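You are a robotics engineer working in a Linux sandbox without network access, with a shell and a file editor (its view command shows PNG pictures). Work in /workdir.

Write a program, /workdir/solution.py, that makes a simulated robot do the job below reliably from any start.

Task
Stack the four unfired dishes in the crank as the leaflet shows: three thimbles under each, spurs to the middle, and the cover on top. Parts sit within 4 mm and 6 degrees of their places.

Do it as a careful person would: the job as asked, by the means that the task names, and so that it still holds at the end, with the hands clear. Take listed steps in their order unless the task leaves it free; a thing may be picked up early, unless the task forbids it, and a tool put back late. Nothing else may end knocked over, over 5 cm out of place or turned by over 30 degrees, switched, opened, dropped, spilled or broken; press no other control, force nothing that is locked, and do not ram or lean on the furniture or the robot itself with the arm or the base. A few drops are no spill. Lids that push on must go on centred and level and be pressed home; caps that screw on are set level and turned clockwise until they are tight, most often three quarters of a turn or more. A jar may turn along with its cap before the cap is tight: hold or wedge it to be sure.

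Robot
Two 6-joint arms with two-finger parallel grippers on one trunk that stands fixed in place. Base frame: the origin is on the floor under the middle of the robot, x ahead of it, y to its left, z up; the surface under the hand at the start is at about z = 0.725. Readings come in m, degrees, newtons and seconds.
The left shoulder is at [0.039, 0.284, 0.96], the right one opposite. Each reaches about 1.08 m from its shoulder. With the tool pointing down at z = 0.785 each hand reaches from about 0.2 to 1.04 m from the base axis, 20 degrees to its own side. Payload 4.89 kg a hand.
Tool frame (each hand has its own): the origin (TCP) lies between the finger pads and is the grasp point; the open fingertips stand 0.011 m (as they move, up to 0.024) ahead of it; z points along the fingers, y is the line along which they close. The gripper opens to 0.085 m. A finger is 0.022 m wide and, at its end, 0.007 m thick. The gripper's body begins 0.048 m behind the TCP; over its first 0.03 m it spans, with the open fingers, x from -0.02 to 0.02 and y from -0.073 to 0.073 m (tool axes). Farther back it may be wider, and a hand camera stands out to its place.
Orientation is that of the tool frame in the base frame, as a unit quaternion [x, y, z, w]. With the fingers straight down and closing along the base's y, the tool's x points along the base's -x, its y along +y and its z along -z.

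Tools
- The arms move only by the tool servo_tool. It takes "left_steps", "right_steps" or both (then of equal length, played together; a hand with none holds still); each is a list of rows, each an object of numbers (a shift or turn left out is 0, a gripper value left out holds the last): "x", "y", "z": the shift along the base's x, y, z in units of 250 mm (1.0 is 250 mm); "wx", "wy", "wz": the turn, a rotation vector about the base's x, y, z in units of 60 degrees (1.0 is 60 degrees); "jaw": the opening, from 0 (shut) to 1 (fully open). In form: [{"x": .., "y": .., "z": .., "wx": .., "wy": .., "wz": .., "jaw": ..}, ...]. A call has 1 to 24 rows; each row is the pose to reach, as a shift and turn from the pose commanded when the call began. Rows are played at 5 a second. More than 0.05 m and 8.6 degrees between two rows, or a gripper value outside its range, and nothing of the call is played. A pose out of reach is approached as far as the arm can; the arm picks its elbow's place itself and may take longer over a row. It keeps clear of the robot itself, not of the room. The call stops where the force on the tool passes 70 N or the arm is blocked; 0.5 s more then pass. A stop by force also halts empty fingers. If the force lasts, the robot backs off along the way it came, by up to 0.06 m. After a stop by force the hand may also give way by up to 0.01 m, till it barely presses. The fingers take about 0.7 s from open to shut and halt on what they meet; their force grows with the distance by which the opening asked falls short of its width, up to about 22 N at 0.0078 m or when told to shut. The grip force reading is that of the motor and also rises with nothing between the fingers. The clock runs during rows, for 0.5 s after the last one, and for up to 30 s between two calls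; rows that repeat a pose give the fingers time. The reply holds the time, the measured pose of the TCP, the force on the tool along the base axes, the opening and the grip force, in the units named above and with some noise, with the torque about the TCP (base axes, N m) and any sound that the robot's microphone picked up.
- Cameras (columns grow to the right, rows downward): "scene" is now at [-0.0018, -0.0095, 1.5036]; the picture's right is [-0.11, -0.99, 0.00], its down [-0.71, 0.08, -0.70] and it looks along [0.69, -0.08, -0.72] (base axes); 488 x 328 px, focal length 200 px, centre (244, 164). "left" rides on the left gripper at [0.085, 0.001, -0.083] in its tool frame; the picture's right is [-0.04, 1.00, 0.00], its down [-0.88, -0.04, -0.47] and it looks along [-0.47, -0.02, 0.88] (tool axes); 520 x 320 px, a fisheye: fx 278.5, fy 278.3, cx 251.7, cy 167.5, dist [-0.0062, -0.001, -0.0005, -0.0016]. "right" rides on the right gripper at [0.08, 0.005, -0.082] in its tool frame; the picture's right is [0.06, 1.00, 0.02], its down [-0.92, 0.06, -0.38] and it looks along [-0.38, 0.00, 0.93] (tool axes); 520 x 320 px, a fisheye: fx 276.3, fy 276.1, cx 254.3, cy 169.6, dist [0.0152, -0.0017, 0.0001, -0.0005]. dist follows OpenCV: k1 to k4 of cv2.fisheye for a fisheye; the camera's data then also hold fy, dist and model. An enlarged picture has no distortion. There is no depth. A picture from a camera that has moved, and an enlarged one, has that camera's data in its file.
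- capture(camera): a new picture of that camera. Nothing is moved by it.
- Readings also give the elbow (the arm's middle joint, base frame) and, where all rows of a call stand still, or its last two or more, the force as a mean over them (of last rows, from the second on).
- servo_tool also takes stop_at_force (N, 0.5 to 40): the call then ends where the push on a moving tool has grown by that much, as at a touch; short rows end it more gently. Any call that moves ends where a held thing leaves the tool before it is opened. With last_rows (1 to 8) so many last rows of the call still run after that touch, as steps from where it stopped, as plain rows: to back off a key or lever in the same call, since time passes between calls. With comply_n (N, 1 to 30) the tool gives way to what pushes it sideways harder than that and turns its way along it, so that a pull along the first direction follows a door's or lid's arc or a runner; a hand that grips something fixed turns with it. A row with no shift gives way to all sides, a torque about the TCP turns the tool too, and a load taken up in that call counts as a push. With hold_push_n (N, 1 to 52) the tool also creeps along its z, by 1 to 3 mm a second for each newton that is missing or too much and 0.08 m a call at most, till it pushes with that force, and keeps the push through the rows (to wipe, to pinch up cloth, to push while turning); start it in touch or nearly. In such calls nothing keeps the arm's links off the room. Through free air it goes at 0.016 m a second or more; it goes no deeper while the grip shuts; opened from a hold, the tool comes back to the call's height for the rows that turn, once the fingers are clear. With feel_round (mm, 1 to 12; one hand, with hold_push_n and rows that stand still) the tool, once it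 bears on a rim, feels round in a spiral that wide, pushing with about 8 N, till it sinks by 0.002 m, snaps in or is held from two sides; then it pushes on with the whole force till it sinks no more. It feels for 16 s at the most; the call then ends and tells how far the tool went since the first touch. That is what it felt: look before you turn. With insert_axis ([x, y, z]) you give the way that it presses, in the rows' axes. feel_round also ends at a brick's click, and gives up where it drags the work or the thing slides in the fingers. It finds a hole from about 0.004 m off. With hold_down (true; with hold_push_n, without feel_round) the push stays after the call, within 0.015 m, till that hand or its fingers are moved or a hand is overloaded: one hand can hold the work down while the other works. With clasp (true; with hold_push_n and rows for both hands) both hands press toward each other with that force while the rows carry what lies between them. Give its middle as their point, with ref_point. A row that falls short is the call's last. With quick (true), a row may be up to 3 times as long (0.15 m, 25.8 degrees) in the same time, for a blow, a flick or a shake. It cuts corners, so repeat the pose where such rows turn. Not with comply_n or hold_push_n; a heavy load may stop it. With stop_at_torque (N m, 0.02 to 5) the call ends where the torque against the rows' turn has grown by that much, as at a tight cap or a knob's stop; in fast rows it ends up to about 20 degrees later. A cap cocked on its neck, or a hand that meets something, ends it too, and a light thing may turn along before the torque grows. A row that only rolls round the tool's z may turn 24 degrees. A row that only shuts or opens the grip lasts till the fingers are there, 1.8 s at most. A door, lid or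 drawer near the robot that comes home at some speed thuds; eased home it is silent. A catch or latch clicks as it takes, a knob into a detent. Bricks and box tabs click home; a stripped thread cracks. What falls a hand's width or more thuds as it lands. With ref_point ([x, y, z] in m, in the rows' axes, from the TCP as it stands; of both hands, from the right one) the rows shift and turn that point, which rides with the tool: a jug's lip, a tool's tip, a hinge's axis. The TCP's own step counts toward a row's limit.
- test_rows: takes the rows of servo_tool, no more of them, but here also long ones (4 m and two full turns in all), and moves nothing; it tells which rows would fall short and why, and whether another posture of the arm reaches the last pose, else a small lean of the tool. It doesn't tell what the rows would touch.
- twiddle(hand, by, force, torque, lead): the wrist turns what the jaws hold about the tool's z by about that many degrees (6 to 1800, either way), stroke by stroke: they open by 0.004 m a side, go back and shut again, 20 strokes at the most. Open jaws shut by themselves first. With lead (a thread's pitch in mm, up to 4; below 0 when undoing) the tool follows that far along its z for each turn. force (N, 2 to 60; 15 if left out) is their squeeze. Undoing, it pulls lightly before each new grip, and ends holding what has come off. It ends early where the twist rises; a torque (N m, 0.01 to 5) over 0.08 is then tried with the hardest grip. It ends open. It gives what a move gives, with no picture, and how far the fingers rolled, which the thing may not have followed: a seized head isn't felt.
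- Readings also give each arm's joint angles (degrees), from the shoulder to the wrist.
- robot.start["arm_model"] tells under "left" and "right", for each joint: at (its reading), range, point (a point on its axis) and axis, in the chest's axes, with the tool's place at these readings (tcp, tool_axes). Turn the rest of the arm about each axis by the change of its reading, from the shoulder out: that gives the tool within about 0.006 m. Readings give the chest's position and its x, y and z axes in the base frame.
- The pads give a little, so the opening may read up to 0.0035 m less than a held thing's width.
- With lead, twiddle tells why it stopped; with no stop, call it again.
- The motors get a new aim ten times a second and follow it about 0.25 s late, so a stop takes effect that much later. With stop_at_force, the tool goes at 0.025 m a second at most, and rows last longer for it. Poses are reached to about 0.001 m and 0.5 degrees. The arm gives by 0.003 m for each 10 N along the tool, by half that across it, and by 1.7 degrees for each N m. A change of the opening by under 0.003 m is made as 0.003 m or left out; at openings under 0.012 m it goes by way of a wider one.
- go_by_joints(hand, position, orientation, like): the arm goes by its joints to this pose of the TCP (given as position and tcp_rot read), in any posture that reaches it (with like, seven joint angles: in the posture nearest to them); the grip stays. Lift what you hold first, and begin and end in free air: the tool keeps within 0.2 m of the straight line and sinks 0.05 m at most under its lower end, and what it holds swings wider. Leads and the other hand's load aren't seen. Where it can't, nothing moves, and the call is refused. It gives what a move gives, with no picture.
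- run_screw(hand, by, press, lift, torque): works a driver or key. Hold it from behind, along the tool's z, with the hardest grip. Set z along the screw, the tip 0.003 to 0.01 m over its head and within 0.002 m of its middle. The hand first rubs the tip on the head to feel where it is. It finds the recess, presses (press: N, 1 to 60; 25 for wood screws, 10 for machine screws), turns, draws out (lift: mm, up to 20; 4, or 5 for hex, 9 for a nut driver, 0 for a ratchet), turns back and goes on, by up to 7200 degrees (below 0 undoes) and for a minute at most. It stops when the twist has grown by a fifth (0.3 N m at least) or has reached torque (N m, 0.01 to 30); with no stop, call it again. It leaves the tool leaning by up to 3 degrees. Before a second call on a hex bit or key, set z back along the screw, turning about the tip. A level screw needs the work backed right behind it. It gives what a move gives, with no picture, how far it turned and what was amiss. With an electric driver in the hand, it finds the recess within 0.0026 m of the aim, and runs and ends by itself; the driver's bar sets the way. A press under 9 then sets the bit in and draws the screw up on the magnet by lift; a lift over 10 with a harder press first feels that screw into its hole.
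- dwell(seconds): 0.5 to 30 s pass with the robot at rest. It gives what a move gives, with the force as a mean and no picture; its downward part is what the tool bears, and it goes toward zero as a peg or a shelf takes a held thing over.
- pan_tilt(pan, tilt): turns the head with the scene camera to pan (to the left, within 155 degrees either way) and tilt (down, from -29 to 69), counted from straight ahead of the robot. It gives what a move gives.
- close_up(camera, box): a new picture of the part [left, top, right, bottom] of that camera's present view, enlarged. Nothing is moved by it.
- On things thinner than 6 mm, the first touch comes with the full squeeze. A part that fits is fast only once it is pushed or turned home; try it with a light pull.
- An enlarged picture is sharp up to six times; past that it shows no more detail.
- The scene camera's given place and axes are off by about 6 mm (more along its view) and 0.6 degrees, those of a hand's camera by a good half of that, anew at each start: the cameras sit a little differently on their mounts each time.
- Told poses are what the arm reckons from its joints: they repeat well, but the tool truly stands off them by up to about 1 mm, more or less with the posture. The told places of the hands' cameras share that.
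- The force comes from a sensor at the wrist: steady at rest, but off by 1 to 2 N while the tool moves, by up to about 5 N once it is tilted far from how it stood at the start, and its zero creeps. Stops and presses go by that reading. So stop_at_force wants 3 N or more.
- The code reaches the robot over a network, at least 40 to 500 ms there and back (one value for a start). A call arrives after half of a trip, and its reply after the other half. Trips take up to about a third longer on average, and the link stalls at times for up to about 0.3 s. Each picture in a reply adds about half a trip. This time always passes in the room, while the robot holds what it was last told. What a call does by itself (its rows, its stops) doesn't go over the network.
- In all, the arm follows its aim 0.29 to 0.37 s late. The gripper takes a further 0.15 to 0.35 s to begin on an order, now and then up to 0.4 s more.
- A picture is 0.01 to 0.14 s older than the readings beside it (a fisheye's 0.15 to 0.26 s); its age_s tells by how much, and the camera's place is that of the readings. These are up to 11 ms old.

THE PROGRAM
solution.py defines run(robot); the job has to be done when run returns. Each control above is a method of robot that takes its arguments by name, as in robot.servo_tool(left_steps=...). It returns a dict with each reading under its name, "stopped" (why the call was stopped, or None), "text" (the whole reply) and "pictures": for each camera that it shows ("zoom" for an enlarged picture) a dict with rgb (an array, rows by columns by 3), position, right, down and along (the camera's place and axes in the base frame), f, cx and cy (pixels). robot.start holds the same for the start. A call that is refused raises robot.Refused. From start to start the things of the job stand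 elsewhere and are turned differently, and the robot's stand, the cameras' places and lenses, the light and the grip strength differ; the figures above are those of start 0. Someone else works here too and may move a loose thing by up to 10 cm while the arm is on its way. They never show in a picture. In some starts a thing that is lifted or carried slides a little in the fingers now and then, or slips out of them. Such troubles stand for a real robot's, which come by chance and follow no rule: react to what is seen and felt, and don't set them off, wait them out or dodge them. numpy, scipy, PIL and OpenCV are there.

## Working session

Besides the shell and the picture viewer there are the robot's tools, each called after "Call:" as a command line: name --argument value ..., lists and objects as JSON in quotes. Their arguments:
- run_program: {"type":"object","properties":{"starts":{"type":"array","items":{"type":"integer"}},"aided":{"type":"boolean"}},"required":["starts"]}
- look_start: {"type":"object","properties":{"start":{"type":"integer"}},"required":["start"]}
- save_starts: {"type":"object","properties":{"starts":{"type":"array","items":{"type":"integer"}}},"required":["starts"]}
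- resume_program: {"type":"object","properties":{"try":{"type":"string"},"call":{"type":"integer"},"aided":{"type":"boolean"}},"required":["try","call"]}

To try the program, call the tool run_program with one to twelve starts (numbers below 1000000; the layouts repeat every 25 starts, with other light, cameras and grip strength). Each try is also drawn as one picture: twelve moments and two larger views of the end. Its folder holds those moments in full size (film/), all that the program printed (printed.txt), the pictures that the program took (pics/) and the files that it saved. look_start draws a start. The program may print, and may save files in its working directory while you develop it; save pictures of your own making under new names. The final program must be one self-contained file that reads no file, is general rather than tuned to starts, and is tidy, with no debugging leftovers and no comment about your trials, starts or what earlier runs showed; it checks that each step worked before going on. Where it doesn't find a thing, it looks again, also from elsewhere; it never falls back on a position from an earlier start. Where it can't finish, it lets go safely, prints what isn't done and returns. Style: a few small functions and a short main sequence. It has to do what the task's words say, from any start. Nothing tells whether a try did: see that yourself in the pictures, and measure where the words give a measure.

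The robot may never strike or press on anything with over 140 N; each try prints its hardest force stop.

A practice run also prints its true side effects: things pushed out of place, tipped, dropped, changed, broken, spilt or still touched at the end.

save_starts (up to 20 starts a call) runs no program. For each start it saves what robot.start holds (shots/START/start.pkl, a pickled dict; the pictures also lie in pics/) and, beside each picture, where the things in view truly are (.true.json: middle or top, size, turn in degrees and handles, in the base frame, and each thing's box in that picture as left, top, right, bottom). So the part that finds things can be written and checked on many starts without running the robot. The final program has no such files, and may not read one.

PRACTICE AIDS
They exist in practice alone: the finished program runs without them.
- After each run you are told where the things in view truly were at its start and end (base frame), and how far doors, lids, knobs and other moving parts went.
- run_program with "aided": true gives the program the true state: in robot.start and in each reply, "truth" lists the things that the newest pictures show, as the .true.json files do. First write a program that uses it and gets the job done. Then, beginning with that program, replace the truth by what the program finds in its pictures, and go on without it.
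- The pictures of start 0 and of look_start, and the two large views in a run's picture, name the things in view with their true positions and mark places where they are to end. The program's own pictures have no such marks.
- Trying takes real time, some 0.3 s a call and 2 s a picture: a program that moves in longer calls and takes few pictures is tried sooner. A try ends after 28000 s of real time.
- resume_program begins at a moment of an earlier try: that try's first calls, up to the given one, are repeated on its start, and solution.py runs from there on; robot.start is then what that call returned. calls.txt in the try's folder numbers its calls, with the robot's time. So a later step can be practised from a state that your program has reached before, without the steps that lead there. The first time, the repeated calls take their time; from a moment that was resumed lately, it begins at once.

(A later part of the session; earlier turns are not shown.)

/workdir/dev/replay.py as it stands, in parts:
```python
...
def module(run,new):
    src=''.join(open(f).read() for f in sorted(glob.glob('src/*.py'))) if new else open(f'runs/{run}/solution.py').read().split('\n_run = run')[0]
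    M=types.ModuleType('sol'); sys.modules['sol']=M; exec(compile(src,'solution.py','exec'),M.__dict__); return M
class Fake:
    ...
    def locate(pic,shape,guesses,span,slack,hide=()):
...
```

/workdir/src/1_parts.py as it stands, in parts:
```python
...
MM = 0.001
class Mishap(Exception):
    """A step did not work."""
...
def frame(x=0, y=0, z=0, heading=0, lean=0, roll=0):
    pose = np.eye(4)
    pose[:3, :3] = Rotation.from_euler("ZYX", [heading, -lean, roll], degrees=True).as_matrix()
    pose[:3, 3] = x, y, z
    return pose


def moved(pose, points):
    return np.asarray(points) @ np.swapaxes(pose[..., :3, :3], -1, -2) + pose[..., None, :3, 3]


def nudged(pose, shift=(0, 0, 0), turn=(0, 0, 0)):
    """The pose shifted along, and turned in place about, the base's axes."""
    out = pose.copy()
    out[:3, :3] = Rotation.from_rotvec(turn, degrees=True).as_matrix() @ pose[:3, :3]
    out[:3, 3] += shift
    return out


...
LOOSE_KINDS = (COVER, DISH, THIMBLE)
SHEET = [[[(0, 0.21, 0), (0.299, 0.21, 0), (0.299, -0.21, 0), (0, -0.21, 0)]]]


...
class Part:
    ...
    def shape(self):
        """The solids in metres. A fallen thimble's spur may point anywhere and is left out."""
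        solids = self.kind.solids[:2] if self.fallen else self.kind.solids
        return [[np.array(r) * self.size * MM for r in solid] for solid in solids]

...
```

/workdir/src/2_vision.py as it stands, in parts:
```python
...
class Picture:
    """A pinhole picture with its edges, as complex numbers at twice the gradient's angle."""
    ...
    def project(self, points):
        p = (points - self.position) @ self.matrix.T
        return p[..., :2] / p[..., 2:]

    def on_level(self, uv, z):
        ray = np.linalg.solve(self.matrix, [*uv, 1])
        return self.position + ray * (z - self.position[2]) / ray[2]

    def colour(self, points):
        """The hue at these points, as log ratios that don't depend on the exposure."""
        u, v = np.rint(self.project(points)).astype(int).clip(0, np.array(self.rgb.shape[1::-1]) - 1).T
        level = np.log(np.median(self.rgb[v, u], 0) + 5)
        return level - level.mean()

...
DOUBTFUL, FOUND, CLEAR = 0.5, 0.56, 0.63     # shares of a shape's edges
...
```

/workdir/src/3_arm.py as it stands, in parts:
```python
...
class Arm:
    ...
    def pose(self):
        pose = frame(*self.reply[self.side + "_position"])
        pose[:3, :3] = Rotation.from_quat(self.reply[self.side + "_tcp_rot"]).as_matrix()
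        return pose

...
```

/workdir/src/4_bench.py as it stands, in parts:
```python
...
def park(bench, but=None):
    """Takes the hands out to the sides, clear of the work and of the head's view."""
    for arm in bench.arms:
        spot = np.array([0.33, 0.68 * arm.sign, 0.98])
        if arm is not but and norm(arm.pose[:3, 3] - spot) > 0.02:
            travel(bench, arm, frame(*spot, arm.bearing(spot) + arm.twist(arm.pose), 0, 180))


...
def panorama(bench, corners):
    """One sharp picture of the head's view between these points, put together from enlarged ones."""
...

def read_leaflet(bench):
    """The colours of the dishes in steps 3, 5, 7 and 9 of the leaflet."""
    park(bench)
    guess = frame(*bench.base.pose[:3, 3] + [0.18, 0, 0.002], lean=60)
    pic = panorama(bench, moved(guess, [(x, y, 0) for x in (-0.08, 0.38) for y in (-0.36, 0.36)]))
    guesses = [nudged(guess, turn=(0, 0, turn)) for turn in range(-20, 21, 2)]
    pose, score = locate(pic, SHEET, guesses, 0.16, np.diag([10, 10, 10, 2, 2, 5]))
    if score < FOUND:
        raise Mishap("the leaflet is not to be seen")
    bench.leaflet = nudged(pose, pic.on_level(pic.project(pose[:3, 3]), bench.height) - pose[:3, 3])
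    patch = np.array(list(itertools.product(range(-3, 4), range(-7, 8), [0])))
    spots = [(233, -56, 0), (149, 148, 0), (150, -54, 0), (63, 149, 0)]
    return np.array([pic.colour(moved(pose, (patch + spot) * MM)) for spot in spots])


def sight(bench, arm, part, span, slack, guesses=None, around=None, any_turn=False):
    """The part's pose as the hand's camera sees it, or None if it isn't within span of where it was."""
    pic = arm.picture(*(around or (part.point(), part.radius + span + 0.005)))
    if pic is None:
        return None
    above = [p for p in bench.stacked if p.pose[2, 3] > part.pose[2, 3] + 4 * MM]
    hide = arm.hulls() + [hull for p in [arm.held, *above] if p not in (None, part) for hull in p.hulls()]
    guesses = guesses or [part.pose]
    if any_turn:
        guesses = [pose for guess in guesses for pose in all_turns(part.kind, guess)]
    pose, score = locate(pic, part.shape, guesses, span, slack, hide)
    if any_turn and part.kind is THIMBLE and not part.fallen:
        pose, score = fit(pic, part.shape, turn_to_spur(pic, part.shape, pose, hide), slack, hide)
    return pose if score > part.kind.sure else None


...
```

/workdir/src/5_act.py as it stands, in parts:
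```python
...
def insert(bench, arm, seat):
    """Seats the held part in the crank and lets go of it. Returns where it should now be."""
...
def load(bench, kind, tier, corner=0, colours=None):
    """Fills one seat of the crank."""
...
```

```bash
cd /workdir && cat src/3_arm.py src/5_act.py
```

```text
# ---------------------------------------------------------------- the arms

OPEN = 0.085


def finger_tip(opening):
    """How far (mm) the fingertips stand ahead of the TCP."""
    return np.interp(opening, [0.025, 0.045, 0.06, OPEN], [23.8, 21.7, 19.3, 11.2])


def lean_of(tool):
    """How far the fingers lean from the vertical, with the camera on top."""
    return np.degrees(np.arctan2(tool[..., 2, 0], -tool[..., 2, 2]))


def hand_bulk(opening):
    """Cylinders in the tool frame that cover the fingers, the gripper, its camera and the wrist."""
    y, tip = opening / MM / 2, finger_tip(opening)
    finger = [(7, y + 4, tip - 4, 4), (4, y + 7, tip - 14, 7), (4, y + 8, tip - 27, 8),
              (5, y + 11, tip - 45, 12), (0, y + 24, tip - 56, 14), (0, 20, -65, 20), (0, 53, -65, 20)]
    balls = {(a * x, b * y, z, r) for x, y, z, r in finger for a in (-1, 1) for b in (-1, 1)}
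    balls |= {(0, 0, -100, 40), (0, 0, -140, 42), (0, 0, -190, 45), (0, 0, -242, 60), (65, 0, -95, 28)}
    return np.array([(*ball, ball[3]) for ball in sorted(balls)]) * MM


def open_pads():
    """The light sides and the inner faces of the fully open pads, as a shape in the tool frame."""
    side = [(11, 44, -25.9), (11, 44, 8.4), (11, 49.2, 8.4), (11, 49.2, -25.9)]
    face = [(x, 42.6, z) for x, z in ((11, -25.9), (11, 8.2), (8, 11.2), (-8, 11.2), (-11, 8.2), (-11, -25.9))]
    return [[np.array(corners) * [1, sign, 1] * MM] for corners in (side, face) for sign in (-1, 1)]


class Arm:
    def __init__(self, robot, side):
        self.robot, self.side, self.reply = robot, side, robot.start
        self.sign = 1 if side == "left" else -1
        self.held = self.hold = None    # the part in the fingers, and its pose in the tool frame
        self.origin = None              # where that part was taken from
        model = robot.start["arm_model"][side]
        joints, across = np.array(model["point"]), np.array(model["axis"][1])
        self.root = joints[0] + robot.start["chest position"]
        self.offset = (joints[0] - joints[6]) @ across
        self.upper, self.fore = norm(np.cross(np.diff(joints[2:5], axis=0), across), axis=1)
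        self.wrist, self.hand = abs(np.array(model["axis"][5:]) @ (model["tcp"] - joints[5]))
        self.lens = robot.start["pictures"][side]
        self.eye = moved(inv(self.pose), [self.lens["position"]])[0]
        self.eye_axes = np.array([self.lens[k] for k in ("right", "down", "along")]) @ self.pose[:3, :3]
        self.eye_error, self.calibrated = np.zeros(3), False

    @property
    def pose(self):
        pose = frame(*self.reply[self.side + "_position"])
        pose[:3, :3] = Rotation.from_quat(self.reply[self.side + "_tcp_rot"]).as_matrix()
        return pose

    @property
    def opening(self):
        return self.reply[self.side + "_gripper_width"]

    def bearing(self, points):
        """The heading of the arm's plane when it passes through these points."""
        x, y = points[..., 0] - self.root[0], points[..., 1] - self.root[1]
        return np.degrees(np.arctan2(y, x) + np.arcsin((self.offset / np.hypot(x, y)).clip(-1, 1)))

    def twist(self, poses):
        """How far the tool's heading is from the arm's; the last joint can't pass through 0 or 360."""
        return (np.degrees(np.arctan2(poses[..., 1, 0], poses[..., 0, 0])) - self.bearing(poses[..., :3, 3])) % 360

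    def posture(self, poses):
        """For each tool pose: the reach to spare, the wrist's turn to spare, the forearm's cylinders."""
        x, z = poses[:, :3, 0], poses[:, :3, 2]
        centre = poses[:, :3, 3] - self.hand * z
        bearing = np.radians(self.bearing(centre))
        out = np.c_[np.cos(bearing), np.sin(bearing), 0 * bearing]
        across = np.cross([0, 0, 1], out)
        link = unit(np.cross(z, across))
        span = centre - self.wrist * link + self.offset * across - self.root
        length = norm(span, axis=1, keepdims=True)
        cosine = ((self.upper ** 2 + length ** 2 - self.fore ** 2) / (2 * self.upper * length)).clip(-1, 1)
        elbow = (span * cosine + np.cross(span, across) * np.sqrt(1 - cosine ** 2)) * self.upper / length
        limb = [span - share * self.offset * across for share in (1, 0.5)]
        limb = np.stack(limb + [span + share * (elbow - span) for share in (0, 0.2, 0.4, 0.6)], 1) + self.root
        roll = np.degrees(np.arccos((x * link).sum(1).clip(-1, 1)))
        fold = self.sign * np.degrees(np.arcsin((z * across).sum(1).clip(-1, 1)))    # toward the forearm
        return (self.upper + self.fore - length[:, 0], np.min([roll - 5, 56 - fold, 80 + fold], 0),
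                np.pad(limb, ((0, 0), (0, 0), (0, 2)), constant_values=0.058))

    def route(self, stops, pace=0.03):
        """Poses a row apart through the stops; the tool turns the way that its last joint allows."""
        keys, rows = [], []
        for pose in stops:
            _, pitch, roll = Rotation.from_matrix(pose[:3, :3] * [1, -1, -1]).as_euler("ZYX", degrees=True)
            keys.append(np.r_[pose[:3, 3], self.twist(pose), -pitch, roll + 180])
        for a, b in zip(keys, keys[1:]):
            turn = norm((b - a)[3:]) + abs(self.bearing(b) - self.bearing(a))
            rows += list(np.linspace(a, b, int(max(norm((b - a)[:3]) / pace, turn / 7)) + 2)[1:])
        return np.array([frame(*row[:3], row[3] + self.bearing(row), *row[4:]) for row in rows])

    def drawn_in(self, poses, spare=0.01):
        """The poses, brought toward the shoulder where they have less reach than this to spare."""
        poses = np.array(poses)
        for _ in range(2):
            inward = self.root[:2] - poses[:, :2, 3]
            short = np.maximum(spare - self.posture(poses)[0], 0)
            poses[:, :2, 3] += inward * (short / norm(inward, axis=1))[:, None]
        return poses

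    def play(self, poses, jaw=None, **options):
        """Plays the poses and lets the arm come to rest. Returns why it was stopped, if it was."""
        for first in range(0, len(poses), 22):
            rows = []
            for pose in poses[first:first + 22]:
                shift, turn = difference(pose, self.pose)
                rows.append(dict(zip(("x", "y", "z", "wx", "wy", "wz"), np.r_[shift / 0.25, turn / 60].tolist())))
            if jaw is not None:
                rows[0]["jaw"] = float(jaw / OPEN)
            self.reply = self.robot.servo_tool(**{self.side + "_steps": rows + rows[-1:] * 2}, **options)
            if self.held:
                self.held.pose = self.pose @ self.hold
            if self.reply["stopped"]:
                return self.reply["stopped"]
            shift, turn = difference(pose, self.pose)
            if norm(shift) > 6 * MM or norm(turn) > 2.5:
                return "it fell short"
        return None

    def follow(self, poses, **options):
        stopped = self.play(poses, **options)
        if stopped:
            raise Mishap(f"the {self.side} hand did not get there: {stopped}")

    def move(self, *stops, pace=0.02, **options):
        self.follow(self.route([self.pose, *stops], pace), **options)

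    def descend(self, pose, heights, pace=0.005, **options):
        """Comes down over the pose in stages; each takes out the error that the one before left.

        The wrist is not turned, so that the play in its joints stays as it is.
        """
        point = (self.hold if self.held else PADS)[:3, 3]
        for height in heights:
            x, y, z = (moved(pose, [point]) - moved(self.pose, [point]))[0] + [0, 0, height]
            stopped = self.play([frame(x, y, step) @ self.pose for step in np.linspace(0, z, int(abs(z) / pace) + 2)[1:]],
                                **options)
            if stopped:
                return stopped
        return None

    def jaws(self, opening):
        self.play([self.pose] * 3, jaw=opening)

    def viewpoint(self, point, distance, twist):
        """A pose within reach from which the camera looks down at the point, with about this twist."""
        turns, leans = np.array(list(itertools.product(range(20, 341, 5), (28, 36, 44)))).T
        poses = np.array([frame(0, 0, 0, self.bearing(point) + turn, lean, 180) for turn, lean in zip(turns, leans)])
        poses[:, :3, 3] = point - poses[:, :3, :3] @ (self.eye + distance * self.eye_axes[2])
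        short = np.maximum(0.02 - self.posture(poses)[0], 0)
        return self.drawn_in(poses)[np.argmin(abs(turns - twist) / 30 + leans / 8 + 50 * short)]

    def picture(self, point, radius):
        """An enlarged picture of what lies within radius of the point, or None if it is out of view."""
        ray = self.eye_axes @ (moved(inv(self.pose), [point])[0] - self.eye)
        off_axis, f = norm(ray[:2]) + 1e-9, self.lens["f"]
        middle = ray[:2] / off_axis * np.arctan2(off_axis, ray[2]) * f + [self.lens["cx"], self.lens["cy"]]
        half = max(f * np.arctan(radius / norm(ray)), 44)
        box = np.clip([middle - half, middle + half], 0, self.lens["rgb"].shape[1::-1])
        if min(box[1] - box[0]) < half:
            return None
        reply = self.robot.close_up(camera=self.side, box=box.ravel().tolist())
        return Picture.of(reply["pictures"]["zoom"], self.pose[:3, :3] @ self.eye_error)

    def hulls(self):
        """The convex pieces of the gripper that stand in its camera's view."""
        y, tip = self.opening / MM / 2, finger_tip(self.opening)
        finger = [(11.3, y, tip), (11.3, y + 7.5, tip), (8, y + 14, tip - 6), (11.3, y, tip - 40), (11.3, y + 18, tip - 40)]
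        links = [(14, y, tip - 37), (14, y + 22, tip - 37), (20, 5, -75), (20, 75, -75), (20, y + 40, tip - 55)]
        return [moved(self.pose, np.r_[piece, np.multiply(piece, [-1, 1, 1])] * [1, sign, 1] * MM)
                for piece in (finger, links) for sign in (-1, 1)]

    def calibrate(self):
        """Finds where the camera truly sits from where it sees the open pads, unless that is known."""
        if self.calibrated:
            return
        pic, guesses = self.picture(self.pose[:3, 3], 0.07), [frame(z=z * MM) @ self.pose for z in range(-20, 21)]
        pose, score = locate(pic, open_pads(), guesses, 0.016, np.diag([5, 5, 5, 0, 0, 0]))
        if score > FOUND:
            self.eye_error = -(inv(self.pose) @ pose)[:3, 3]
            self.eye, self.calibrated = self.eye + self.eye_error, True


# ---------------------------------------------------------------- choosing grips

MARGINS = 2.5 * MM, -MM, -5 * MM     # room asked for round the fingers; with none, they feel their way


def grip_opening(part):
    return (part.kind.width * part.size + (7 if part.fallen else 12)) * MM


def grip_costs(bench, arm, part, poses, grips, margin=MARGINS[0]):
    """How awkward each grip (columns) is with the part at each pose (rows); inf where it won't do."""
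    tools = (np.array(poses)[:, None] @ grips).reshape(-1, 4, 4)
    reach, turn = np.minimum(arm.posture(tools)[:2], arm.posture(frame(z=0.05) @ tools)[:2])
    usable = (reach > 0.01) & (reach < 0.6) & (turn > 7) & (lean_of(tools) > -38)
    usable &= arm.sign * arm.bearing(tools[:, :3, 3]) > -42
    gap = np.full(len(tools), -1.0)
    gap[usable] = bench.clearance(arm, tools[usable], grip_opening(part), part)
    slant = abs(lean_of(tools) - 25) / 15 + 10 * abs(tools[:, 2, 1])
    again = sum(norm((tools - tool) * [1, 1, 1, 20], axis=(1, 2)) < 0.5 for tool in bench.tried)
    cost = np.interp(gap / MM, [-5, 2.5, 5, 10, 20], [30, 8, 4, 2, 1]) + 0.05 / reach.clip(MM, 0.06) + slant + again ** 3
    return np.where(gap > margin, cost, np.inf).reshape(len(poses), -1) + 300 * (grips @ PADS)[:, 2, 3]


def alike(kind, pose):
    return [pose @ frame(heading=turn) for turn in range(0, 360, kind.period)]


def free_spots(bench, part):
    """Poses on the bench, among the parts but clear of them, where this one can be set down."""
    others = np.vstack([p.bulk() for p in [bench.base, *bench.loose] if p is not part])
    spots = np.array(list(itertools.product(np.arange(0.5, 0.9, 0.02), np.arange(-0.5, 0.5, 0.02))))
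    spots = spots[(spots @ bench.area[:, :2].T + bench.area[:, 2]).max(1) < 0.03 - part.radius / 2]
    room = (norm(spots[:, None] - others[:, :2], axis=2) - others[:, 3]).min(1) - part.radius
    stretch = np.max([norm(spots - arm.root[:2], axis=1) for arm in bench.arms], 0)
    chosen = []
    for k in np.argsort(stretch - 5 * room.clip(0, 0.04)):
        if room[k] > 0.012 and len(chosen) < 6 and all(norm(spots[k] - spot) > 0.09 for spot in chosen):
            chosen.append(spots[k])
    ways = [frame(heading=turn) for turn in range(0, 360, 30)] + (stances(THIMBLE, True)[::3] if part.fallen else [])
    return [frame(*spot, bench.height) @ way for spot in chosen for way in ways]


@dataclass
class Carry:
    cost: float
    part: Part
    arm: Arm
    grip: np.ndarray
    goal: np.ndarray
    final: bool


def best_carry(bench, part, margin, goals, later=0, final=False):
    """The least awkward way to bring the part to one of the goals, each with its later cost."""
    carries, grips = [], part.grips()
    for arm in bench.arms:
        cost = grip_costs(bench, arm, part, [part.pose], grips, margin)
        if cost.min() < np.inf:
            swing = abs(arm.twist(np.array(goals)[:, None] @ grips) - arm.twist(part.pose @ grips))
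            cost = cost + grip_costs(bench, arm, part, goals, grips) + swing / 150 + np.reshape(later, (-1, 1))
        goal, grip = np.unravel_index(cost.argmin(), cost.shape)
        carries.append(Carry(cost.min(), part, arm, grips[grip], goals[goal], final))
    return min(carries, key=lambda carry: carry.cost)


def plan(bench, parts, seat, margin):
    """The next carry: one of the parts to the seat, or else to a spot where it can be gripped anew."""
    seats = alike(parts[0].kind, seat)
    carries = [best_carry(bench, part, margin, seats, final=True) for part in parts if not part.fallen]
    for part in parts:
        spots = free_spots(bench, part) if all(carry.cost == np.inf for carry in carries) else []
        if spots and part.fallen:
            carries.append(best_carry(bench, part, margin, spots, [100 * (1 - spot[2, 2]) for spot in spots]))
        elif spots:
            costs = np.hstack([grip_costs(bench, arm, part, spots + seats, part.grips()) for arm in bench.arms])
            onward = (costs[:len(spots)] + costs[len(spots):].min(0)).min(1)
            carries.append(best_carry(bench, part, margin, spots, onward.clip(0, 100)))
    return min((carry for carry in carries if carry.cost < np.inf), key=lambda carry: carry.cost, default=None)


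def choose(bench, parts, seat):
    """Plans for what can least wait: parts in the crank, tumbled ones, those that the stack will hide."""
    others = [q for q in bench.loose if q not in parts]
    tumbled = [p for p in parts if p.fallen or any(apart(p.pose, q.pose) < 0.05 for q in others)]
    behind = [p for p in parts if p.pose[0, 3] > bench.base.pose[0, 3] - 0.03]
    astray = bench.in_crank(parts)
    for margin, group in itertools.product(MARGINS, [astray] if astray else [tumbled, behind, parts]):
        carry = group and plan(bench, group, seat, margin)
        if carry:
            return carry
    raise Mishap("the next part is not to be seen, or no hand can get at it")


# ---------------------------------------------------------------- handling

def gripping(arm, part):
    return abs(arm.opening / MM - part.kind.width * part.size) < 3.5


def pick(bench, carry):
    arm, part = carry.arm, carry.part
    park(bench, but=arm)
    travel(bench, arm, frame(z=0.04) @ part.pose @ carry.grip, grip_opening(part))
    pose = sight(bench, arm, part, 0.004, FREE)
    if pose is None:
        raise Mishap(f"the {part.kind.name} is not where it was")
    part.pose, tool = pose, pose @ carry.grip
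    if arm.descend(tool, [0], stop_at_force=5) and norm(difference(tool, arm.pose)[0]) > 2 * MM:
        raise Mishap(f"something is in the way of the fingers at the {part.kind.name}")
    arm.jaws(0)
    arm.held, arm.hold, arm.origin = part, inv(arm.pose) @ pose, pose
    if not gripping(arm, part):
        raise Mishap(f"the fingers did not close on the {part.kind.name}")
    arm.move(frame(z=0.05) @ tool, pace=0.012)


def check_hold(bench, arm):
    """Measures how the part lies in the fingers. Returns whether that has changed."""
    part = arm.held
    pads = arm.pose @ PADS
    slid = [frame(z=-drop * MM) @ pads @ frame(lean=swing) @ inv(pads) @ part.pose
            for drop in range(0, 16, 3) for swing in range(-16, 17, 2)]
    slack = np.diag([3, 1, 3, 1, 5, 1]) @ np.kron(np.eye(2), pads[:3, :3].T)
    pose = sight(bench, arm, part, 0.008, slack, slid) if gripping(arm, part) else None
    if pose is None:
        raise Mishap(f"the {part.kind.name} has slipped")
    shift, turn = difference(pose, part.pose)
    part.pose, arm.hold = pose, inv(arm.pose) @ pose
    return norm(shift) > MM or norm(turn) > 1.5


def lower(arm, goal, spare=0.5 * MM):
    """Lowers the held part gently to goal. Returns how far above it the part was stopped."""
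    tool = goal @ inv(arm.hold)
    arm.descend(tool, [-spare], 1.5 * MM, stop_at_force=5)
    return arm.pose[2, 3] - tool[2, 3]


def let_go(arm):
    part = arm.held
    arm.jaws(grip_opening(part))
    arm.held = None
    arm.move(*arm.drawn_in([frame(z=0.05) @ arm.pose]), pace=0.012)


def set_down(bench, arm, goal):
    travel(bench, arm, frame(z=0.02) @ goal @ inv(arm.hold))
    check_hold(bench, arm)
    arm.move(frame(z=0.006) @ goal @ inv(arm.hold))
    lower(arm, goal, 2 * MM)
    let_go(arm)


def bearers(bench, kind, seat):
    """The parts that are to carry the one at this seat."""
    thimbles = [part for part in bench.stacked if part.kind is THIMBLE]
    if kind is not THIMBLE:
        return thimbles[-3:]
    return [bench.base, *(part for part in thimbles if apart(part.pose, seat) < 0.02)][-1:]


def take_aim(bench, arm, seat):
    """The seat, corrected by where the camera now sees the pegs. None if it sees none."""
    pegs, errors = [], []
    for part in bearers(bench, arm.held.kind, seat):
        spot = seat[:3, 3] if part is bench.base else part.point(z=TIER)
        around = spot, 0.05 if part is bench.base else 0.03
        pose = sight(bench, arm, part, 0.005, np.diag([3, 3, 0.3, 0, 0, 0.3]), around=around)
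        pegs.append(spot)
        if pose is not None:
            errors.append(moved(pose @ inv(part.pose), [spot])[0] - spot)
    return nudged(seat, (np.mean(pegs, 0) + np.mean(errors, 0) - seat[:3, 3]) * [1, 1, 0]) if errors else None


def insert(bench, arm, seat):
    """Seats the held part in the crank and lets go of it. Returns where it should now be."""
    part = arm.held
    pegs = part.kind.sink * part.size * MM
    back, over = -unit((seat @ inv(arm.hold))[:2, 0]), frame(z=pegs + 0.016)
    for aside in (0.045, 0.055, 0.07, 0.09):
        travel(bench, arm, frame(*aside * back) @ over @ seat @ inv(arm.hold))
        if check_hold(bench, arm) and grip_costs(bench, arm, part, [seat], [inv(arm.hold)]).min() == np.inf:
            raise Mishap(f"the {part.kind.name} has slid too far in the fingers")
        goal = take_aim(bench, arm, seat)
        if goal is not None:
            arm.move(over @ goal @ inv(arm.hold), pace=0.012)
            arm.descend(goal @ inv(arm.hold), [pegs + 0.009, pegs + 0.003], 0.003)
            if not check_hold(bench, arm) and lower(arm, goal) < 4 * MM:
                let_go(arm)
                return goal
            arm.move(over @ goal @ inv(arm.hold), pace=0.005)
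    raise Mishap(f"the {part.kind.name} does not go home")


def inspect(bench, arm, part, seat):
    """Looks at the top tier with the hand clear, and counts the part as stacked if it sits right."""
    middle = np.r_[bench.base.pose[:2, 3], part.point()[2]]
    look_down(bench, middle, 0.22, arm, arm.pose)
    pose = sight(bench, arm, part, 0.008, FREE, any_turn=True)
    if pose is None:
        raise Mishap(f"the {part.kind.name} is not in its seat")
    part.pose = pose
    shift, turn = difference(pose, seat)
    if norm(shift[:2]) > 3 * MM or shift[2] > 5.5 * MM or norm(turn[:2 if part.kind is DISH else 3]) > 4:
        return False
    bench.loose.remove(part)
    bench.stacked.append(part)
    if part.kind is not COVER and len(bench.stacked) % 4 in (0, 3):
        for thimble in bearers(bench, DISH, seat):
            pose = sight(bench, arm, thimble, 0.005, RESTING)
            thimble.pose = thimble.pose if pose is None else pose
    return True


def try_load(bench, parts, seat):
    """One carry toward filling the seat with one of the parts. Returns whether it is filled."""
    carry = choose(bench, parts, seat)
    if not look_at(bench, carry.part, carry.arm, carry.part.pose @ carry.grip):
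        bench.loose.remove(carry.part)
        raise Mishap(f"the {carry.part.kind.name} is not where it was")
    exact = choose(bench, [carry.part], seat)
    bench.tried += [exact.part.pose @ exact.grip, exact.goal @ exact.grip]
    pick(bench, exact)
    if not exact.final:
        set_down(bench, exact.arm, exact.goal)
        return False
    return inspect(bench, exact.arm, exact.part, insert(bench, exact.arm, exact.goal))


def stand_clear(bench):
    """Puts back what a hand still holds, and takes both hands away."""
    for arm in bench.arms:
        if arm.held and arm.opening < 2 * MM:
            bench.loose.remove(arm.held)
            arm.held = None
        if arm.held:
            if apart(arm.held.pose, arm.origin) > 5 * MM:
                travel(bench, arm, frame(z=0.05) @ arm.origin @ inv(arm.hold))
            lower(arm, arm.origin)
            let_go(arm)
        while bench.clearance(arm, arm.pose[None], arm.opening)[0] < 0.015 and arm.pose[2, 3] < bench.height + 0.25:
            arm.move(*arm.drawn_in([frame(z=0.03) @ arm.pose]), pace=0.01)
    park(bench)


def wanted(bench, kind, colours):
    """The loose parts that may go in next. colours are those of the dishes that are yet to be stacked."""
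    parts = [part for part in bench.loose if part.kind is kind]
    if kind is not DISH or not parts:
        return parts
    pairs = linear_sum_assignment(norm(colours[:, None] - [part.colour for part in parts], axis=2) ** 2)
    return [parts[k] for turn, k in zip(*pairs) if turn == 0]


def recover(bench):
    """Takes the hands away and finds out where everything now is."""
    stand_clear(bench)
    if not bench.stacked:
        find_base(bench)
    floor = bench.seat(THIMBLE, len(bench.stacked) // 4)[2, 3]
    search(bench, *bench.base.pose[:2, 3], [floor + z * MM for z in (-15, SPUR_TOP, TIER)])
    survey(bench)


def load(bench, kind, tier, corner=0, colours=None):
    """Fills one seat of the crank."""
    upset, bench.tried = False, []
    for _ in range(10):
        try:
            if upset:
                recover(bench)
            if try_load(bench, wanted(bench, kind, colours), bench.seat(kind, tier, corner)):
                return
            upset = False
        except (Mishap, bench.robot.Refused) as trouble:
            print(f"{trouble}; looking again")
            upset = True
    raise Mishap(f"a {kind.name} could not be stacked")


def finish(bench):
    for _ in range(3):
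        try:
            return stand_clear(bench)
        except (Mishap, bench.robot.Refused) as trouble:
            print(f"the hands are not clear: {trouble}")


def run(robot):
    bench = Bench(robot)
    try:
        colours = look_over(bench)
        for tier in range(DISH.count):
            for corner in range(3):
                load(bench, THIMBLE, tier, corner)
            load(bench, DISH, tier, colours=colours[tier:])
        load(bench, COVER, DISH.count)
    except (Mishap, robot.Refused) as trouble:
        done = [part.kind for part in bench.stacked]
        print(f"Not done, {trouble}. Left to stack:", {k.name: k.count - done.count(k) for k in LOOSE_KINDS})
    finish(bench)
```

```bash
cd /workdir && cat dev/leafv.py dev/leafs.py build.sh; ls shots | tr '\n' ' '
```

```text
import sys,pickle
sys.path.insert(0,'dev')
from replay import *
M=module(None,True); L=pickle.load(open('v/leafs.pkl','rb')); tiles=[]
for run,d in sorted(L.items(),key=lambda x:int(x[0].split('start')[1])%25):
    pic=M.Picture(d['rgb'].astype(np.float32),*d['cam'])
    pose,score=M.locate(pic,M.SHEET,[M.nudged(d['guess'],turn=(0,0,t)) for t in range(-20,21,2)],0.16,np.diag([10,10,10,2,2,5])); d['pose']=pose
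    X,Y=np.meshgrid(np.arange(310,-10,-1.),np.arange(220,-220,-1.),indexing='ij'); uv=pic.project(M.moved(pose,np.c_[X.ravel(),Y.ravel(),0*X.ravel()]*.001)).reshape(*X.shape,2).astype(np.float32)
    im=cv2.remap(pic.rgb,uv,None,cv2.INTER_LINEAR).clip(0,255).astype(np.uint8)
    for x,y,_ in [(233,-56,0),(149,148,0),(150,-54,0),(63,149,0)]: cv2.rectangle(im,(220-y-8,310-x-4),(220-y+8,310-x+4),(255,0,255),1)
    cv2.putText(im,f'{run[4:]} {score:.2f}',(250,18),0,0.7,(255,0,0),2); tiles.append(cv2.resize(im,(330,240),interpolation=cv2.INTER_AREA))
pickle.dump(L,open('v/leafs.pkl','wb'))
while len(tiles)%5: tiles.append(tiles[0]*0)
Image.fromarray(np.vstack([np.hstack(tiles[i:i+5]) for i in range(0,len(tiles),5)])).save('v/d.png')
"""collects the leaflet panoramas of all logged runs"""
import sys,pickle
sys.path.insert(0,'dev')
from state import *
M=module(None,True); out={}; seen=set()
for d in sorted(glob.glob('runs/*/log.pkl'),reverse=True):
    run=d.split('/')[1]; start=run.split('start')[1]
    if start in seen: continue
    if os.path.exists(f'runs/{run}/cases.pkl'): st=pickle.load(open(f'runs/{run}/cases.pkl','rb'))[1]; st=st[min(st)] if st else None
    else:
        fs=sorted(glob.glob(f'v/ov/{run}/state*.pkl'),key=os.path.getmtime); st=pickle.load(open(fs[0],'rb')) if fs else None
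    if int(run[:3])<19: continue
    R=Fake(run); caps=[i for i,l in enumerate(R.log) if l[0]=='capture']
    if st is None:
        b=M.Bench(R)
        try:
            for a in b.arms: a.calibrate()
            M0=module(run,False); R=Fake(run); b=M0.Bench(R)
            for a in b.arms: a.calibrate()
            M0.find_base(b)
        except BaseException as e: print(run,'skip',e); continue
        loose=[]
    else: b=restore(M,R,st); loose=st['loose']
    R.i=caps[1]; guess=M.frame(*b.base.pose[:3,3]+[0.18,0,0.002],lean=60)
    try: pic=M.panorama(b,M.moved(guess,[(x,y,0) for x in (-0.08,0.38) for y in (-0.36,0.36)]))
    except End as e: print(run,e); continue
    seen.add(start); out[run]=dict(rgb=pic.rgb.astype(np.float16),cam=(pic.position,pic.axes,pic.f,(pic.matrix@pic.axes[2])[:2]),guess=guess,real=[p[4] for p in loose if p[0]=='dish'])
pickle.dump(out,open('v/leafs.pkl','wb')); print(list(out))
#!/bin/sh
cd /workdir; if [ "$1" = final ]; then cat src/*.py > solution.py; else cat src/*.py $1 dev/rec.py > solution.py; fi; python3 -m py_compile solution.py
0 1 10 11 12 2 3 4 5 6 7 8 9 
```

```bash
cd /workdir && cat > dev/leaf1.py <<'E'
import sys,pickle
sys.path.insert(0,'dev')
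from replay import *
M=module(None,True); L=pickle.load(open('v/leafs.pkl','rb')); tiles=[]
for run,d in L.items():
    if int(run.split('start')[1])%25!=12: continue
    pic=M.Picture(d['rgb'].astype(np.float32),*d['cam']); pose=d['pose']
    im=pic.rgb.clip(0,255).astype(np.uint8).copy()
    uv=pic.project(M.moved(pose,np.array(M.SHEET[0][0])))
    cv2.polylines(im,[np.rint(uv).astype(np.int32)],True,(255,0,255),1)
    print(run,im.shape,pose[:3,3],d['guess'][:3,3],M.Rotation.from_matrix(pose[:3,:3]).as_euler('ZYX',degrees=True))
    tiles.append(im)
w=max(t.shape[1] for t in tiles)
Image.fromarray(np.vstack([np.pad(t,((0,0),(0,w-t.shape[1]),(0,0))) for t in tiles])).save('v/d.png')
for run,d in L.items(): print(run,(d['pose'][:3,3]-d['guess'][:3,3]).round(3),M.Rotation.from_matrix(d['pose'][:3,:3]).as_euler('ZYX',degrees=True).round(1))
E
python3 dev/leaf1.py
```

```text
026_start37 (416, 631, 3) [1.1 0.1 0.7] [1.1 0.  0.7] [  7.7 -52.2  -3.4]
019_start12 (441, 650, 3) [1.1 0.1 0.7] [1.1 0.  0.7] [ 11.8 -63.    6.8]
026_start37 [-0.   0.1  0. ] [  7.7 -52.2  -3.4]
026_start35 [-0.  0.  0.] [-12.1 -59.8  -0.1]
026_start34 [-0. -0.  0.] [ -6.9 -60.7  -3.5]
026_start33 [ 0. -0.  0.] [  8.8 -60.1   2.3]
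026_start28 [0. 0. 0.] [  8.3 -59.    0.8]
026_start27 [-0.  0.  0.] [  4.  -59.2  -3.1]
026_start26 [-0.1 -0.   0. ] [  7.2 -60.1  -0. ]
026_start25 [-0.  -0.1  0. ] [  1.  -60.5   1.9]
025_start6 [-0.  0.  0.] [ -7.6 -59.6   1.8]
025_start32 [-0.   0.1  0. ] [  6.6 -59.3  -6. ]
025_start29 [-0.  0.  0.] [  7.1 -59.9  -5. ]
023_start9 [-0. -0.  0.] [ -9.1 -60.1  -2.2]
023_start5 [-0.  0.  0.] [  3.9 -60.1  -2. ]
023_start11 [-0.  0.  0.] [  0.2 -60.2   1.8]
022_start7 [-0.   0.1  0. ] [  6.  -60.9   3.2]
022_start4 [-0.  0.  0.] [  5.7 -59.8  -4.2]
020_start3 [0. 0. 0.] [  8.1 -59.3   0.3]
020_start2 [-0.  0.  0.] [  4.8 -59.1  -0.6]
020_start10 [-0.  0.  0.] [-10.7 -60.3  -2. ]
020_start1 [-0.1 -0.   0. ] [  6.1 -59.5  -0.3]
019_start8 [ 0. -0.  0.] [  9.3 -59.4   3. ]
019_start12 [-0.   0.1 -0. ] [ 11.8 -63.    6.8]
```

View /workdir/v/d.png

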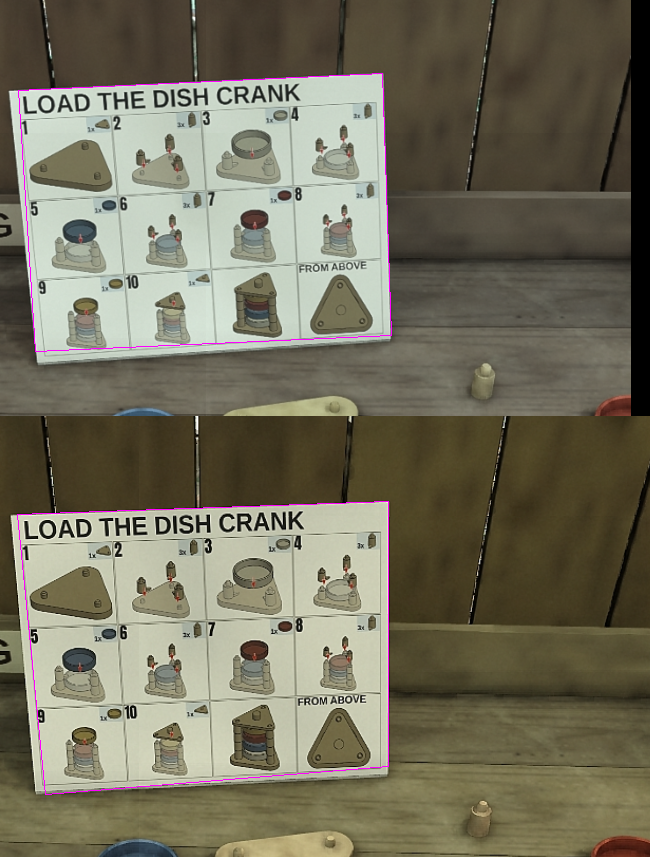

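```bash
cd /workdir && cat > dev/leaf2.py <<'E'
import sys,pickle
sys.path.insert(0,'dev')
from replay import *
np.set_printoptions(precision=3,suppress=True)
M=module(None,True); L=pickle.load(open('v/leafs.pkl','rb')); ims=[]
for run,d in L.items():
    if int(run.split('start')[1])%25==12: continue
    pic=M.Picture(d['rgb'].astype(np.float32),*d['cam']); pose=d['pose']
    X,Y=np.meshgrid(np.arange(310,-10,-.5),np.arange(220,-220,-.5),indexing='ij'); uv=pic.project(M.moved(pose,np.c_[X.ravel(),Y.ravel(),0*X.ravel()]*.001)).reshape(*X.shape,2).astype(np.float32)
    im=cv2.remap(pic.rgb,uv,None,cv2.INTER_LINEAR); ims.append(im/np.percentile(im.reshape(-1,3),75,axis=0)*220)
    print(run,(d['pose'][:3,3]-d['guess'][:3,3]))
m=np.mean(ims,0); Image.fromarray(m.clip(0,255).astype(np.uint8)).save('v/d.png')
g=m.mean(2)
from scipy.signal import find_peaks
col=np.percentile(g[120:600],80,axis=0); row=np.percentile(g[:,50:830],80,axis=1)
print('y',220-0.5*find_peaks(-col,prominence=5)[0],'x',310-.5*find_peaks(-row,prominence=5)[0])
E
python3 dev/leaf2.py
```

```text
026_start35 [-0.042  0.004  0.01 ]
026_start34 [-0.036 -0.013  0.014]
026_start33 [ 0.004 -0.027  0.004]
026_start28 [0.018 0.013 0.009]
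026_start27 [-0.009  0.039  0.007]
026_start26 [-0.071 -0.035  0.018]
026_start25 [-0.037 -0.084  0.012]
025_start6 [-0.004  0.001  0.003]
025_start32 [-0.018  0.097  0.01 ]
025_start29 [-0.049  0.045  0.003]
023_start9 [-0.028 -0.016  0.007]
023_start5 [-0.014  0.045  0.013]
023_start11 [-0.019  0.025  0.005]
022_start7 [-0.016  0.093  0.013]
022_start4 [-0.048  0.043  0.002]
020_start3 [0.015 0.014 0.014]
020_start2 [-0.006  0.038  0.005]
020_start10 [-0.046  0.005  0.014]
020_start1 [-0.057 -0.031  0.004]
019_start8 [ 0.003 -0.023  0.002]
y [ 211.5  200.   140.5  100.    38.5   -1.   -63.  -101.  -160.5 -200.  -211. ] x [268.5 181.5  94.5   7.5  -3.5]
```

View /workdir/v/d.png

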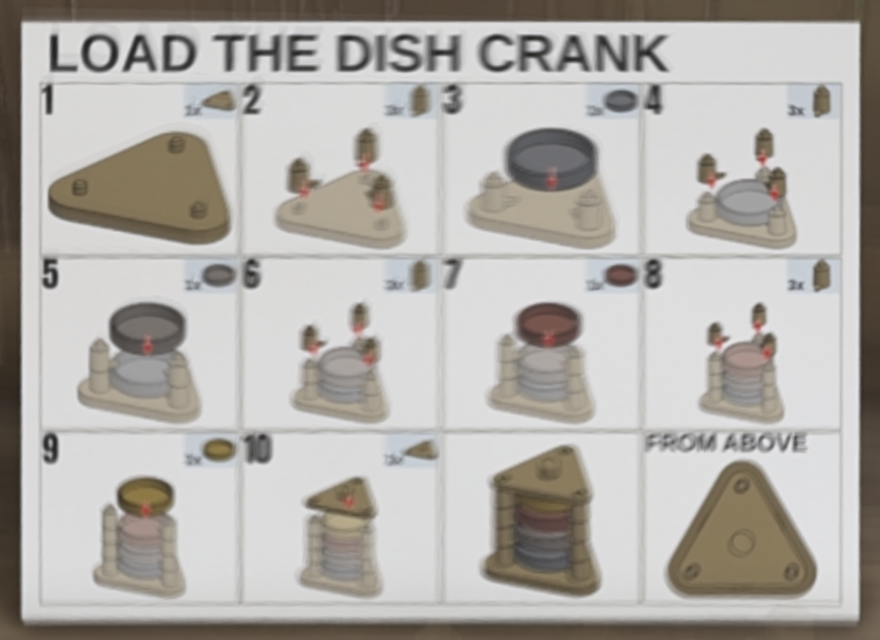

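```bash
cd /workdir && cat > dev/leaf3.py <<'E'
import sys,pickle,time
sys.path.insert(0,'dev')
from replay import *
import itertools
np.set_printoptions(precision=3,suppress=True,linewidth=200)
M=module(None,True); L=pickle.load(open('v/leafs.pkl','rb')); rng=np.random.default_rng(0)
def rect(x0,x1,y0,y1): return [np.array([(x0,y0,0),(x1,y0,0),(x1,y1,0),(x0,y1,0)])*.001]
S0=[rect(0,299,-210,210)]
S1=[rect(x,x+87,y,y+100) for x in (7.5,94.5,181.5) for y in (-200,-100,0,100)]+S0
spots=np.array([(233,-56,0),(149,148,0),(150,-54,0),(63,149,0)])*.001
for run,d in L.items():
    pic=M.Picture(d['rgb'].astype(np.float32),*d['cam']); h=d['guess'][2,3]; out=[]
    for S in (S1,S0):
      res=[]
      for k in range(4):
        pose=M.frame(*d['pose'][:2,3]+(rng.uniform(-1,1,2)*[0.09,0.19] if k else 0),h); t=time.time()
        for span in (0.22,0.05,0.02):
            foot=pic.on_level(pic.project(pose[:3,3]),h)
            pose,score=M.locate(pic,S,[M.frame(*foot,turn,60) for turn in range(-20,21,2)],span,np.diag([10,10,10,2,2,5]))
        res.append((pic.project(M.moved(pose,spots)),score))
      out.append((np.array([abs(r[0]-res[0][0]).max() for r in res[1:]]).round(1),np.array([r[1] for r in res]).round(2)))
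    print(run,*out[0],'|',*out[1],round(time.time()-t,1),flush=True)
E
python3 dev/leaf3.py
```

```text
026_start37 [2.3 1.4 0.2] [0.65 0.61 0.71 0.66] | [0. 0. 0.] [0.85 0.85 0.85 0.85] 0.5
026_start35 [0.1 0.  0. ] [0.74 0.74 0.74 0.74] | [0. 0. 0.] [0.96 0.96 0.96 0.96] 0.5
026_start34 [0.  0.  0.1] [0.72 0.72 0.72 0.72] | [0.  5.5 0. ] [0.94 0.94 0.74 0.94] 0.5
026_start33 [1.7 0.1 0.4] [0.72 0.76 0.72 0.73] | [0. 0. 0.] [0.92 0.92 0.92 0.92] 0.5
026_start28 [0. 0. 0.] [0.74 0.74 0.74 0.74] | [0. 0. 0.] [0.91 0.91 0.91 0.91] 0.6
026_start27 [0. 0. 0.] [0.73 0.73 0.73 0.73] | [0. 0. 0.] [0.9 0.9 0.9 0.9] 0.5
026_start26 [0.4 0.5 0.4] [0.59 0.59 0.59 0.59] | [0.1 0.  0. ] [0.82 0.82 0.82 0.82] 0.6
026_start25 [0.1 0.5 0.2] [0.77 0.77 0.77 0.76] | [0. 0. 0.] [0.94 0.94 0.94 0.94] 0.5
025_start6 [2.4 2.4 0. ] [0.8  0.81 0.81 0.8 ] | [0. 0. 0.] [0.98 0.98 0.98 0.98] 0.5
025_start32 [0.  0.3 0.1] [0.75 0.76 0.74 0.75] | [3.2 0.1 0.6] [0.92 0.77 0.91 0.8 ] 0.5
025_start29 [0. 0. 0.] [0.81 0.81 0.8  0.81] | [0. 0. 0.] [0.9 0.9 0.9 0.9] 0.5
023_start9 [0.  0.  2.5] [0.72 0.72 0.72 0.7 ] | [0. 0. 0.] [0.94 0.94 0.94 0.94] 0.5
023_start5 [1.1 0.1 1.2] [0.74 0.74 0.74 0.74] | [0.  4.7 4.7] [0.92 0.92 0.85 0.85] 0.5
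023_start11 [0. 0. 0.] [0.77 0.77 0.77 0.77] | [0. 0. 0.] [0.91 0.91 0.91 0.91] 0.4
022_start7 [0.2 0.  0. ] [0.69 0.68 0.69 0.69] | [0. 0. 0.] [0.93 0.93 0.93 0.93] 0.5
022_start4 [0.  1.  1.1] [0.72 0.72 0.69 0.69] | [0. 0. 0.] [0.89 0.89 0.89 0.89] 0.5
020_start3 [0. 0. 0.] [0.8 0.8 0.8 0.8] | [0.  8.5 8.5] [0.95 0.95 0.81 0.81] 0.4
020_start2 [0. 0. 0.] [0.81 0.81 0.81 0.81] | [0. 0. 0.] [0.95 0.95 0.95 0.95] 0.4
020_start10 [0.9 0.9 1.1] [0.75 0.75 0.75 0.76] | [0.  0.  4.3] [0.95 0.95 0.95 0.81] 0.4
020_start1 [0. 0. 0.] [0.82 0.82 0.82 0.82] | [0. 0. 0.] [0.95 0.95 0.95 0.95] 0.4
019_start8 [0.  0.2 0. ] [0.75 0.75 0.74 0.75] | [0. 0. 0.] [0.92 0.92 0.92 0.92] 0.5
019_start12 [1.6 0.  0. ] [0.8  0.79 0.8  0.8 ] | [0. 0. 0.] [0.93 0.93 0.93 0.93] 0.5
```

```bash
cd /workdir && cat dev/ed.py && python3 - <<'E'
import sys; sys.path.insert(0,'dev')
from ed import *
s=open('src/1_parts.py').read()
s=s.replace('''SHEET = [[[(0, 0.21, 0), (0.299, 0.21, 0), (0.299, -0.21, 0), (0, -0.21, 0)]]]
''','''PANELS = [(x, x + 87, y, y + 100) for x in (7.5, 94.5, 181.5) for y in (-200, -100, 0, 100)]
LEAFLET = [[np.array([(low, right, 0), (top, right, 0), (top, left, 0), (low, left, 0)]) * MM]
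           for low, top, right, left in PANELS + [(0, 299, -210, 210)]]
DRAWN_DISHES = [(233, -56, 0), (149, 147, 0), (150, -54, 0), (63, 148, 0)]     # in steps 3, 5, 7 and 9
''')
open('src/1_parts.py','w').write(s)
s=open('src/4_bench.py').read()
a=s.index('def read_leaflet'); b=s.index('def sight')
s=s[:a]+'''def read_leaflet(bench):
    """Finds the leaflet, which stands behind the base. Returns the colours of its dishes, step by step."""
    park(bench)
    foot = bench.base.pose[:3, 3] + [0.16, 0, 0]
    pic = panorama(bench, moved(frame(*foot, lean=60), list(itertools.product((-0.1, 0.4), (-0.46, 0.46), [0]))))
    for span in (0.22, 0.05, 0.02):
        guesses = [frame(*foot, turn, lean=60) for turn in range(-20, 21, 2)]
        pose, score = locate(pic, LEAFLET, guesses, span, np.diag([10, 10, 10, 2, 2, 5]))
        foot = pic.on_level(pic.project(pose[:3, 3]), bench.height)
    if score < DOUBTFUL:
        raise Mishap("the leaflet is not to be seen")
    bench.leaflet = nudged(pose, foot - pose[:3, 3])
    patch = np.array(list(itertools.product(range(-4, 5), range(-8, 9), [0])))
    return np.array([pic.colour(moved(pose, (patch + spot) * MM)) for spot in DRAWN_DISHES])


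'''+s[b:]
open('src/4_bench.py','w').write(s)
E
./build.sh; cat > dev/leaf4.py <<'E'
import sys,pickle,time,types
sys.path.insert(0,'dev')
from replay import *
import itertools
np.set_printoptions(precision=2,suppress=True,linewidth=200)
M=module(None,True); L=pickle.load(open('v/leafs.pkl','rb')); tiles=[]
M.park=lambda b:None
loc=M.locate; last=[]
def locate(*a): r=loc(*a); last[:]=r; return r
M.locate=locate
for run,d in L.items():
    pic=M.Picture(d['rgb'].astype(np.float32),*d['cam']); M.panorama=lambda b,c:pic
    b=types.SimpleNamespace(base=types.SimpleNamespace(pose=M.frame(*d['guess'][:3,3]-[.18,0,.002])),height=d['guess'][2,3]-.002)
    drawn=M.read_leaflet(b); pose,score=last
    X,Y=np.meshgrid(np.arange(310,-10,-1.),np.arange(220,-220,-1.),indexing='ij'); uv=pic.project(M.moved(pose,np.c_[X.ravel(),Y.ravel(),0*X.ravel()]*.001)).reshape(*X.shape,2).astype(np.float32)
    im=cv2.remap(pic.rgb,uv,None,cv2.INTER_LINEAR).clip(0,255).astype(np.uint8)
    for x,y,_ in M.DRAWN_DISHES: cv2.rectangle(im,(220-y-8,310-x-4),(220-y+8,310-x+4),(255,0,255),1)
    cv2.putText(im,f'{run[4:]} {score:.2f}',(250,18),0,0.7,(255,0,0),2); tiles.append(cv2.resize(im,(330,240),interpolation=cv2.INTER_AREA))
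    if len(d['real'])==4:
        real=np.array(d['real']); u=np.linalg.norm((drawn-drawn.mean(0))[:,None]-(real-real.mean(0)),axis=2)
        c=sorted((sum(u[i,p[i]]**2 for i in range(4)),p) for p in itertools.permutations(range(4)))
        print(run,round(score,2),'best %.3f second %.3f'%(c[0][0],c[1][0]),u[range(4),c[0][1]],u.argmin(1),c[0][1])
while len(tiles)%5: tiles.append(tiles[0]*0)
Image.fromarray(np.vstack([np.hstack(tiles[i:i+5]) for i in range(0,len(tiles),5)])).save('v/d.png')
E
python3 dev/leaf4.py
```

```text
import glob
def sub(a,b):
    hits=[f for f in glob.glob('/workdir/src/*.py') if a in open(f).read()]
    assert len(hits)==1 and open(hits[0]).read().count(a)==1,(hits,a)
    s=open(hits[0]).read(); open(hits[0],'w').write(s.replace(a,b))
def func(name,new,indent=''):
    import re
    for f in glob.glob('/workdir/src/*.py'):
        s=open(f).read()
        m=re.search(r'^'+indent+r'def '+name+r'\(.*\n(?:(?:'+indent+r' .*)?\n)*?(?=\n*(?:^'+(' {0,%d}'%len(indent))+r'\S|\Z))',s,re.M)
        if m:
            new=new.strip('\n'); rest=s[m.end():]
            open(f,'w').write(s[:m.start()]+(new+'\n'+rest if new else rest.lstrip('\n'))); return
    raise KeyError(name)
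026_start37 0.6 best 0.250 second 0.307 [0.32 0.31 0.18 0.14] [0 0 3 0] (1, 2, 3, 0)
026_start35 0.74 best 0.011 second 0.226 [0.05 0.08 0.04 0.02] [2 3 0 1] (2, 3, 0, 1)
026_start34 0.72 best 0.080 second 0.335 [0.17 0.07 0.21 0.05] [1 2 3 0] (1, 2, 3, 0)
026_start33 0.73 best 0.091 second 0.281 [0.07 0.19 0.2  0.09] [0 0 3 1] (0, 2, 3, 1)
026_start28 0.74 best 0.031 second 0.164 [0.07 0.05 0.15 0.03] [2 0 3 1] (2, 0, 3, 1)
026_start27 0.73 best 0.046 second 0.265 [0.07 0.07 0.18 0.06] [1 0 3 2] (1, 0, 3, 2)
026_start26 0.58 best 0.128 second 0.171 [0.22 0.22 0.13 0.13] [1 1 3 1] (0, 2, 3, 1)
026_start25 0.76 best 0.007 second 0.191 [0.02 0.06 0.05 0.02] [2 3 0 1] (2, 3, 0, 1)
025_start6 0.8 best 0.020 second 0.223 [0.03 0.08 0.1  0.05] [0 2 3 1] (0, 2, 3, 1)
025_start32 0.67 best 0.010 second 0.163 [0.06 0.02 0.07 0.03] [1 2 3 0] (1, 2, 3, 0)
025_start29 0.81 best 0.074 second 0.253 [0.2  0.1  0.14 0.06] [3 0 2 1] (3, 0, 2, 1)
023_start9 0.72 best 0.022 second 0.339 [0.1  0.   0.1  0.03] [2 1 3 0] (2, 1, 3, 0)
023_start5 0.74 best 0.087 second 0.281 [0.17 0.17 0.1  0.13] [2 3 0 1] (2, 3, 0, 1)
023_start11 0.77 best 0.074 second 0.254 [0.17 0.07 0.19 0.07] [2 0 3 1] (2, 0, 3, 1)
022_start7 0.69 best 0.011 second 0.183 [0.06 0.03 0.08 0.02] [0 2 3 1] (0, 2, 3, 1)
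022_start4 0.69 best 0.010 second 0.175 [0.07 0.01 0.03 0.06] [3 0 2 1] (3, 0, 2, 1)
```

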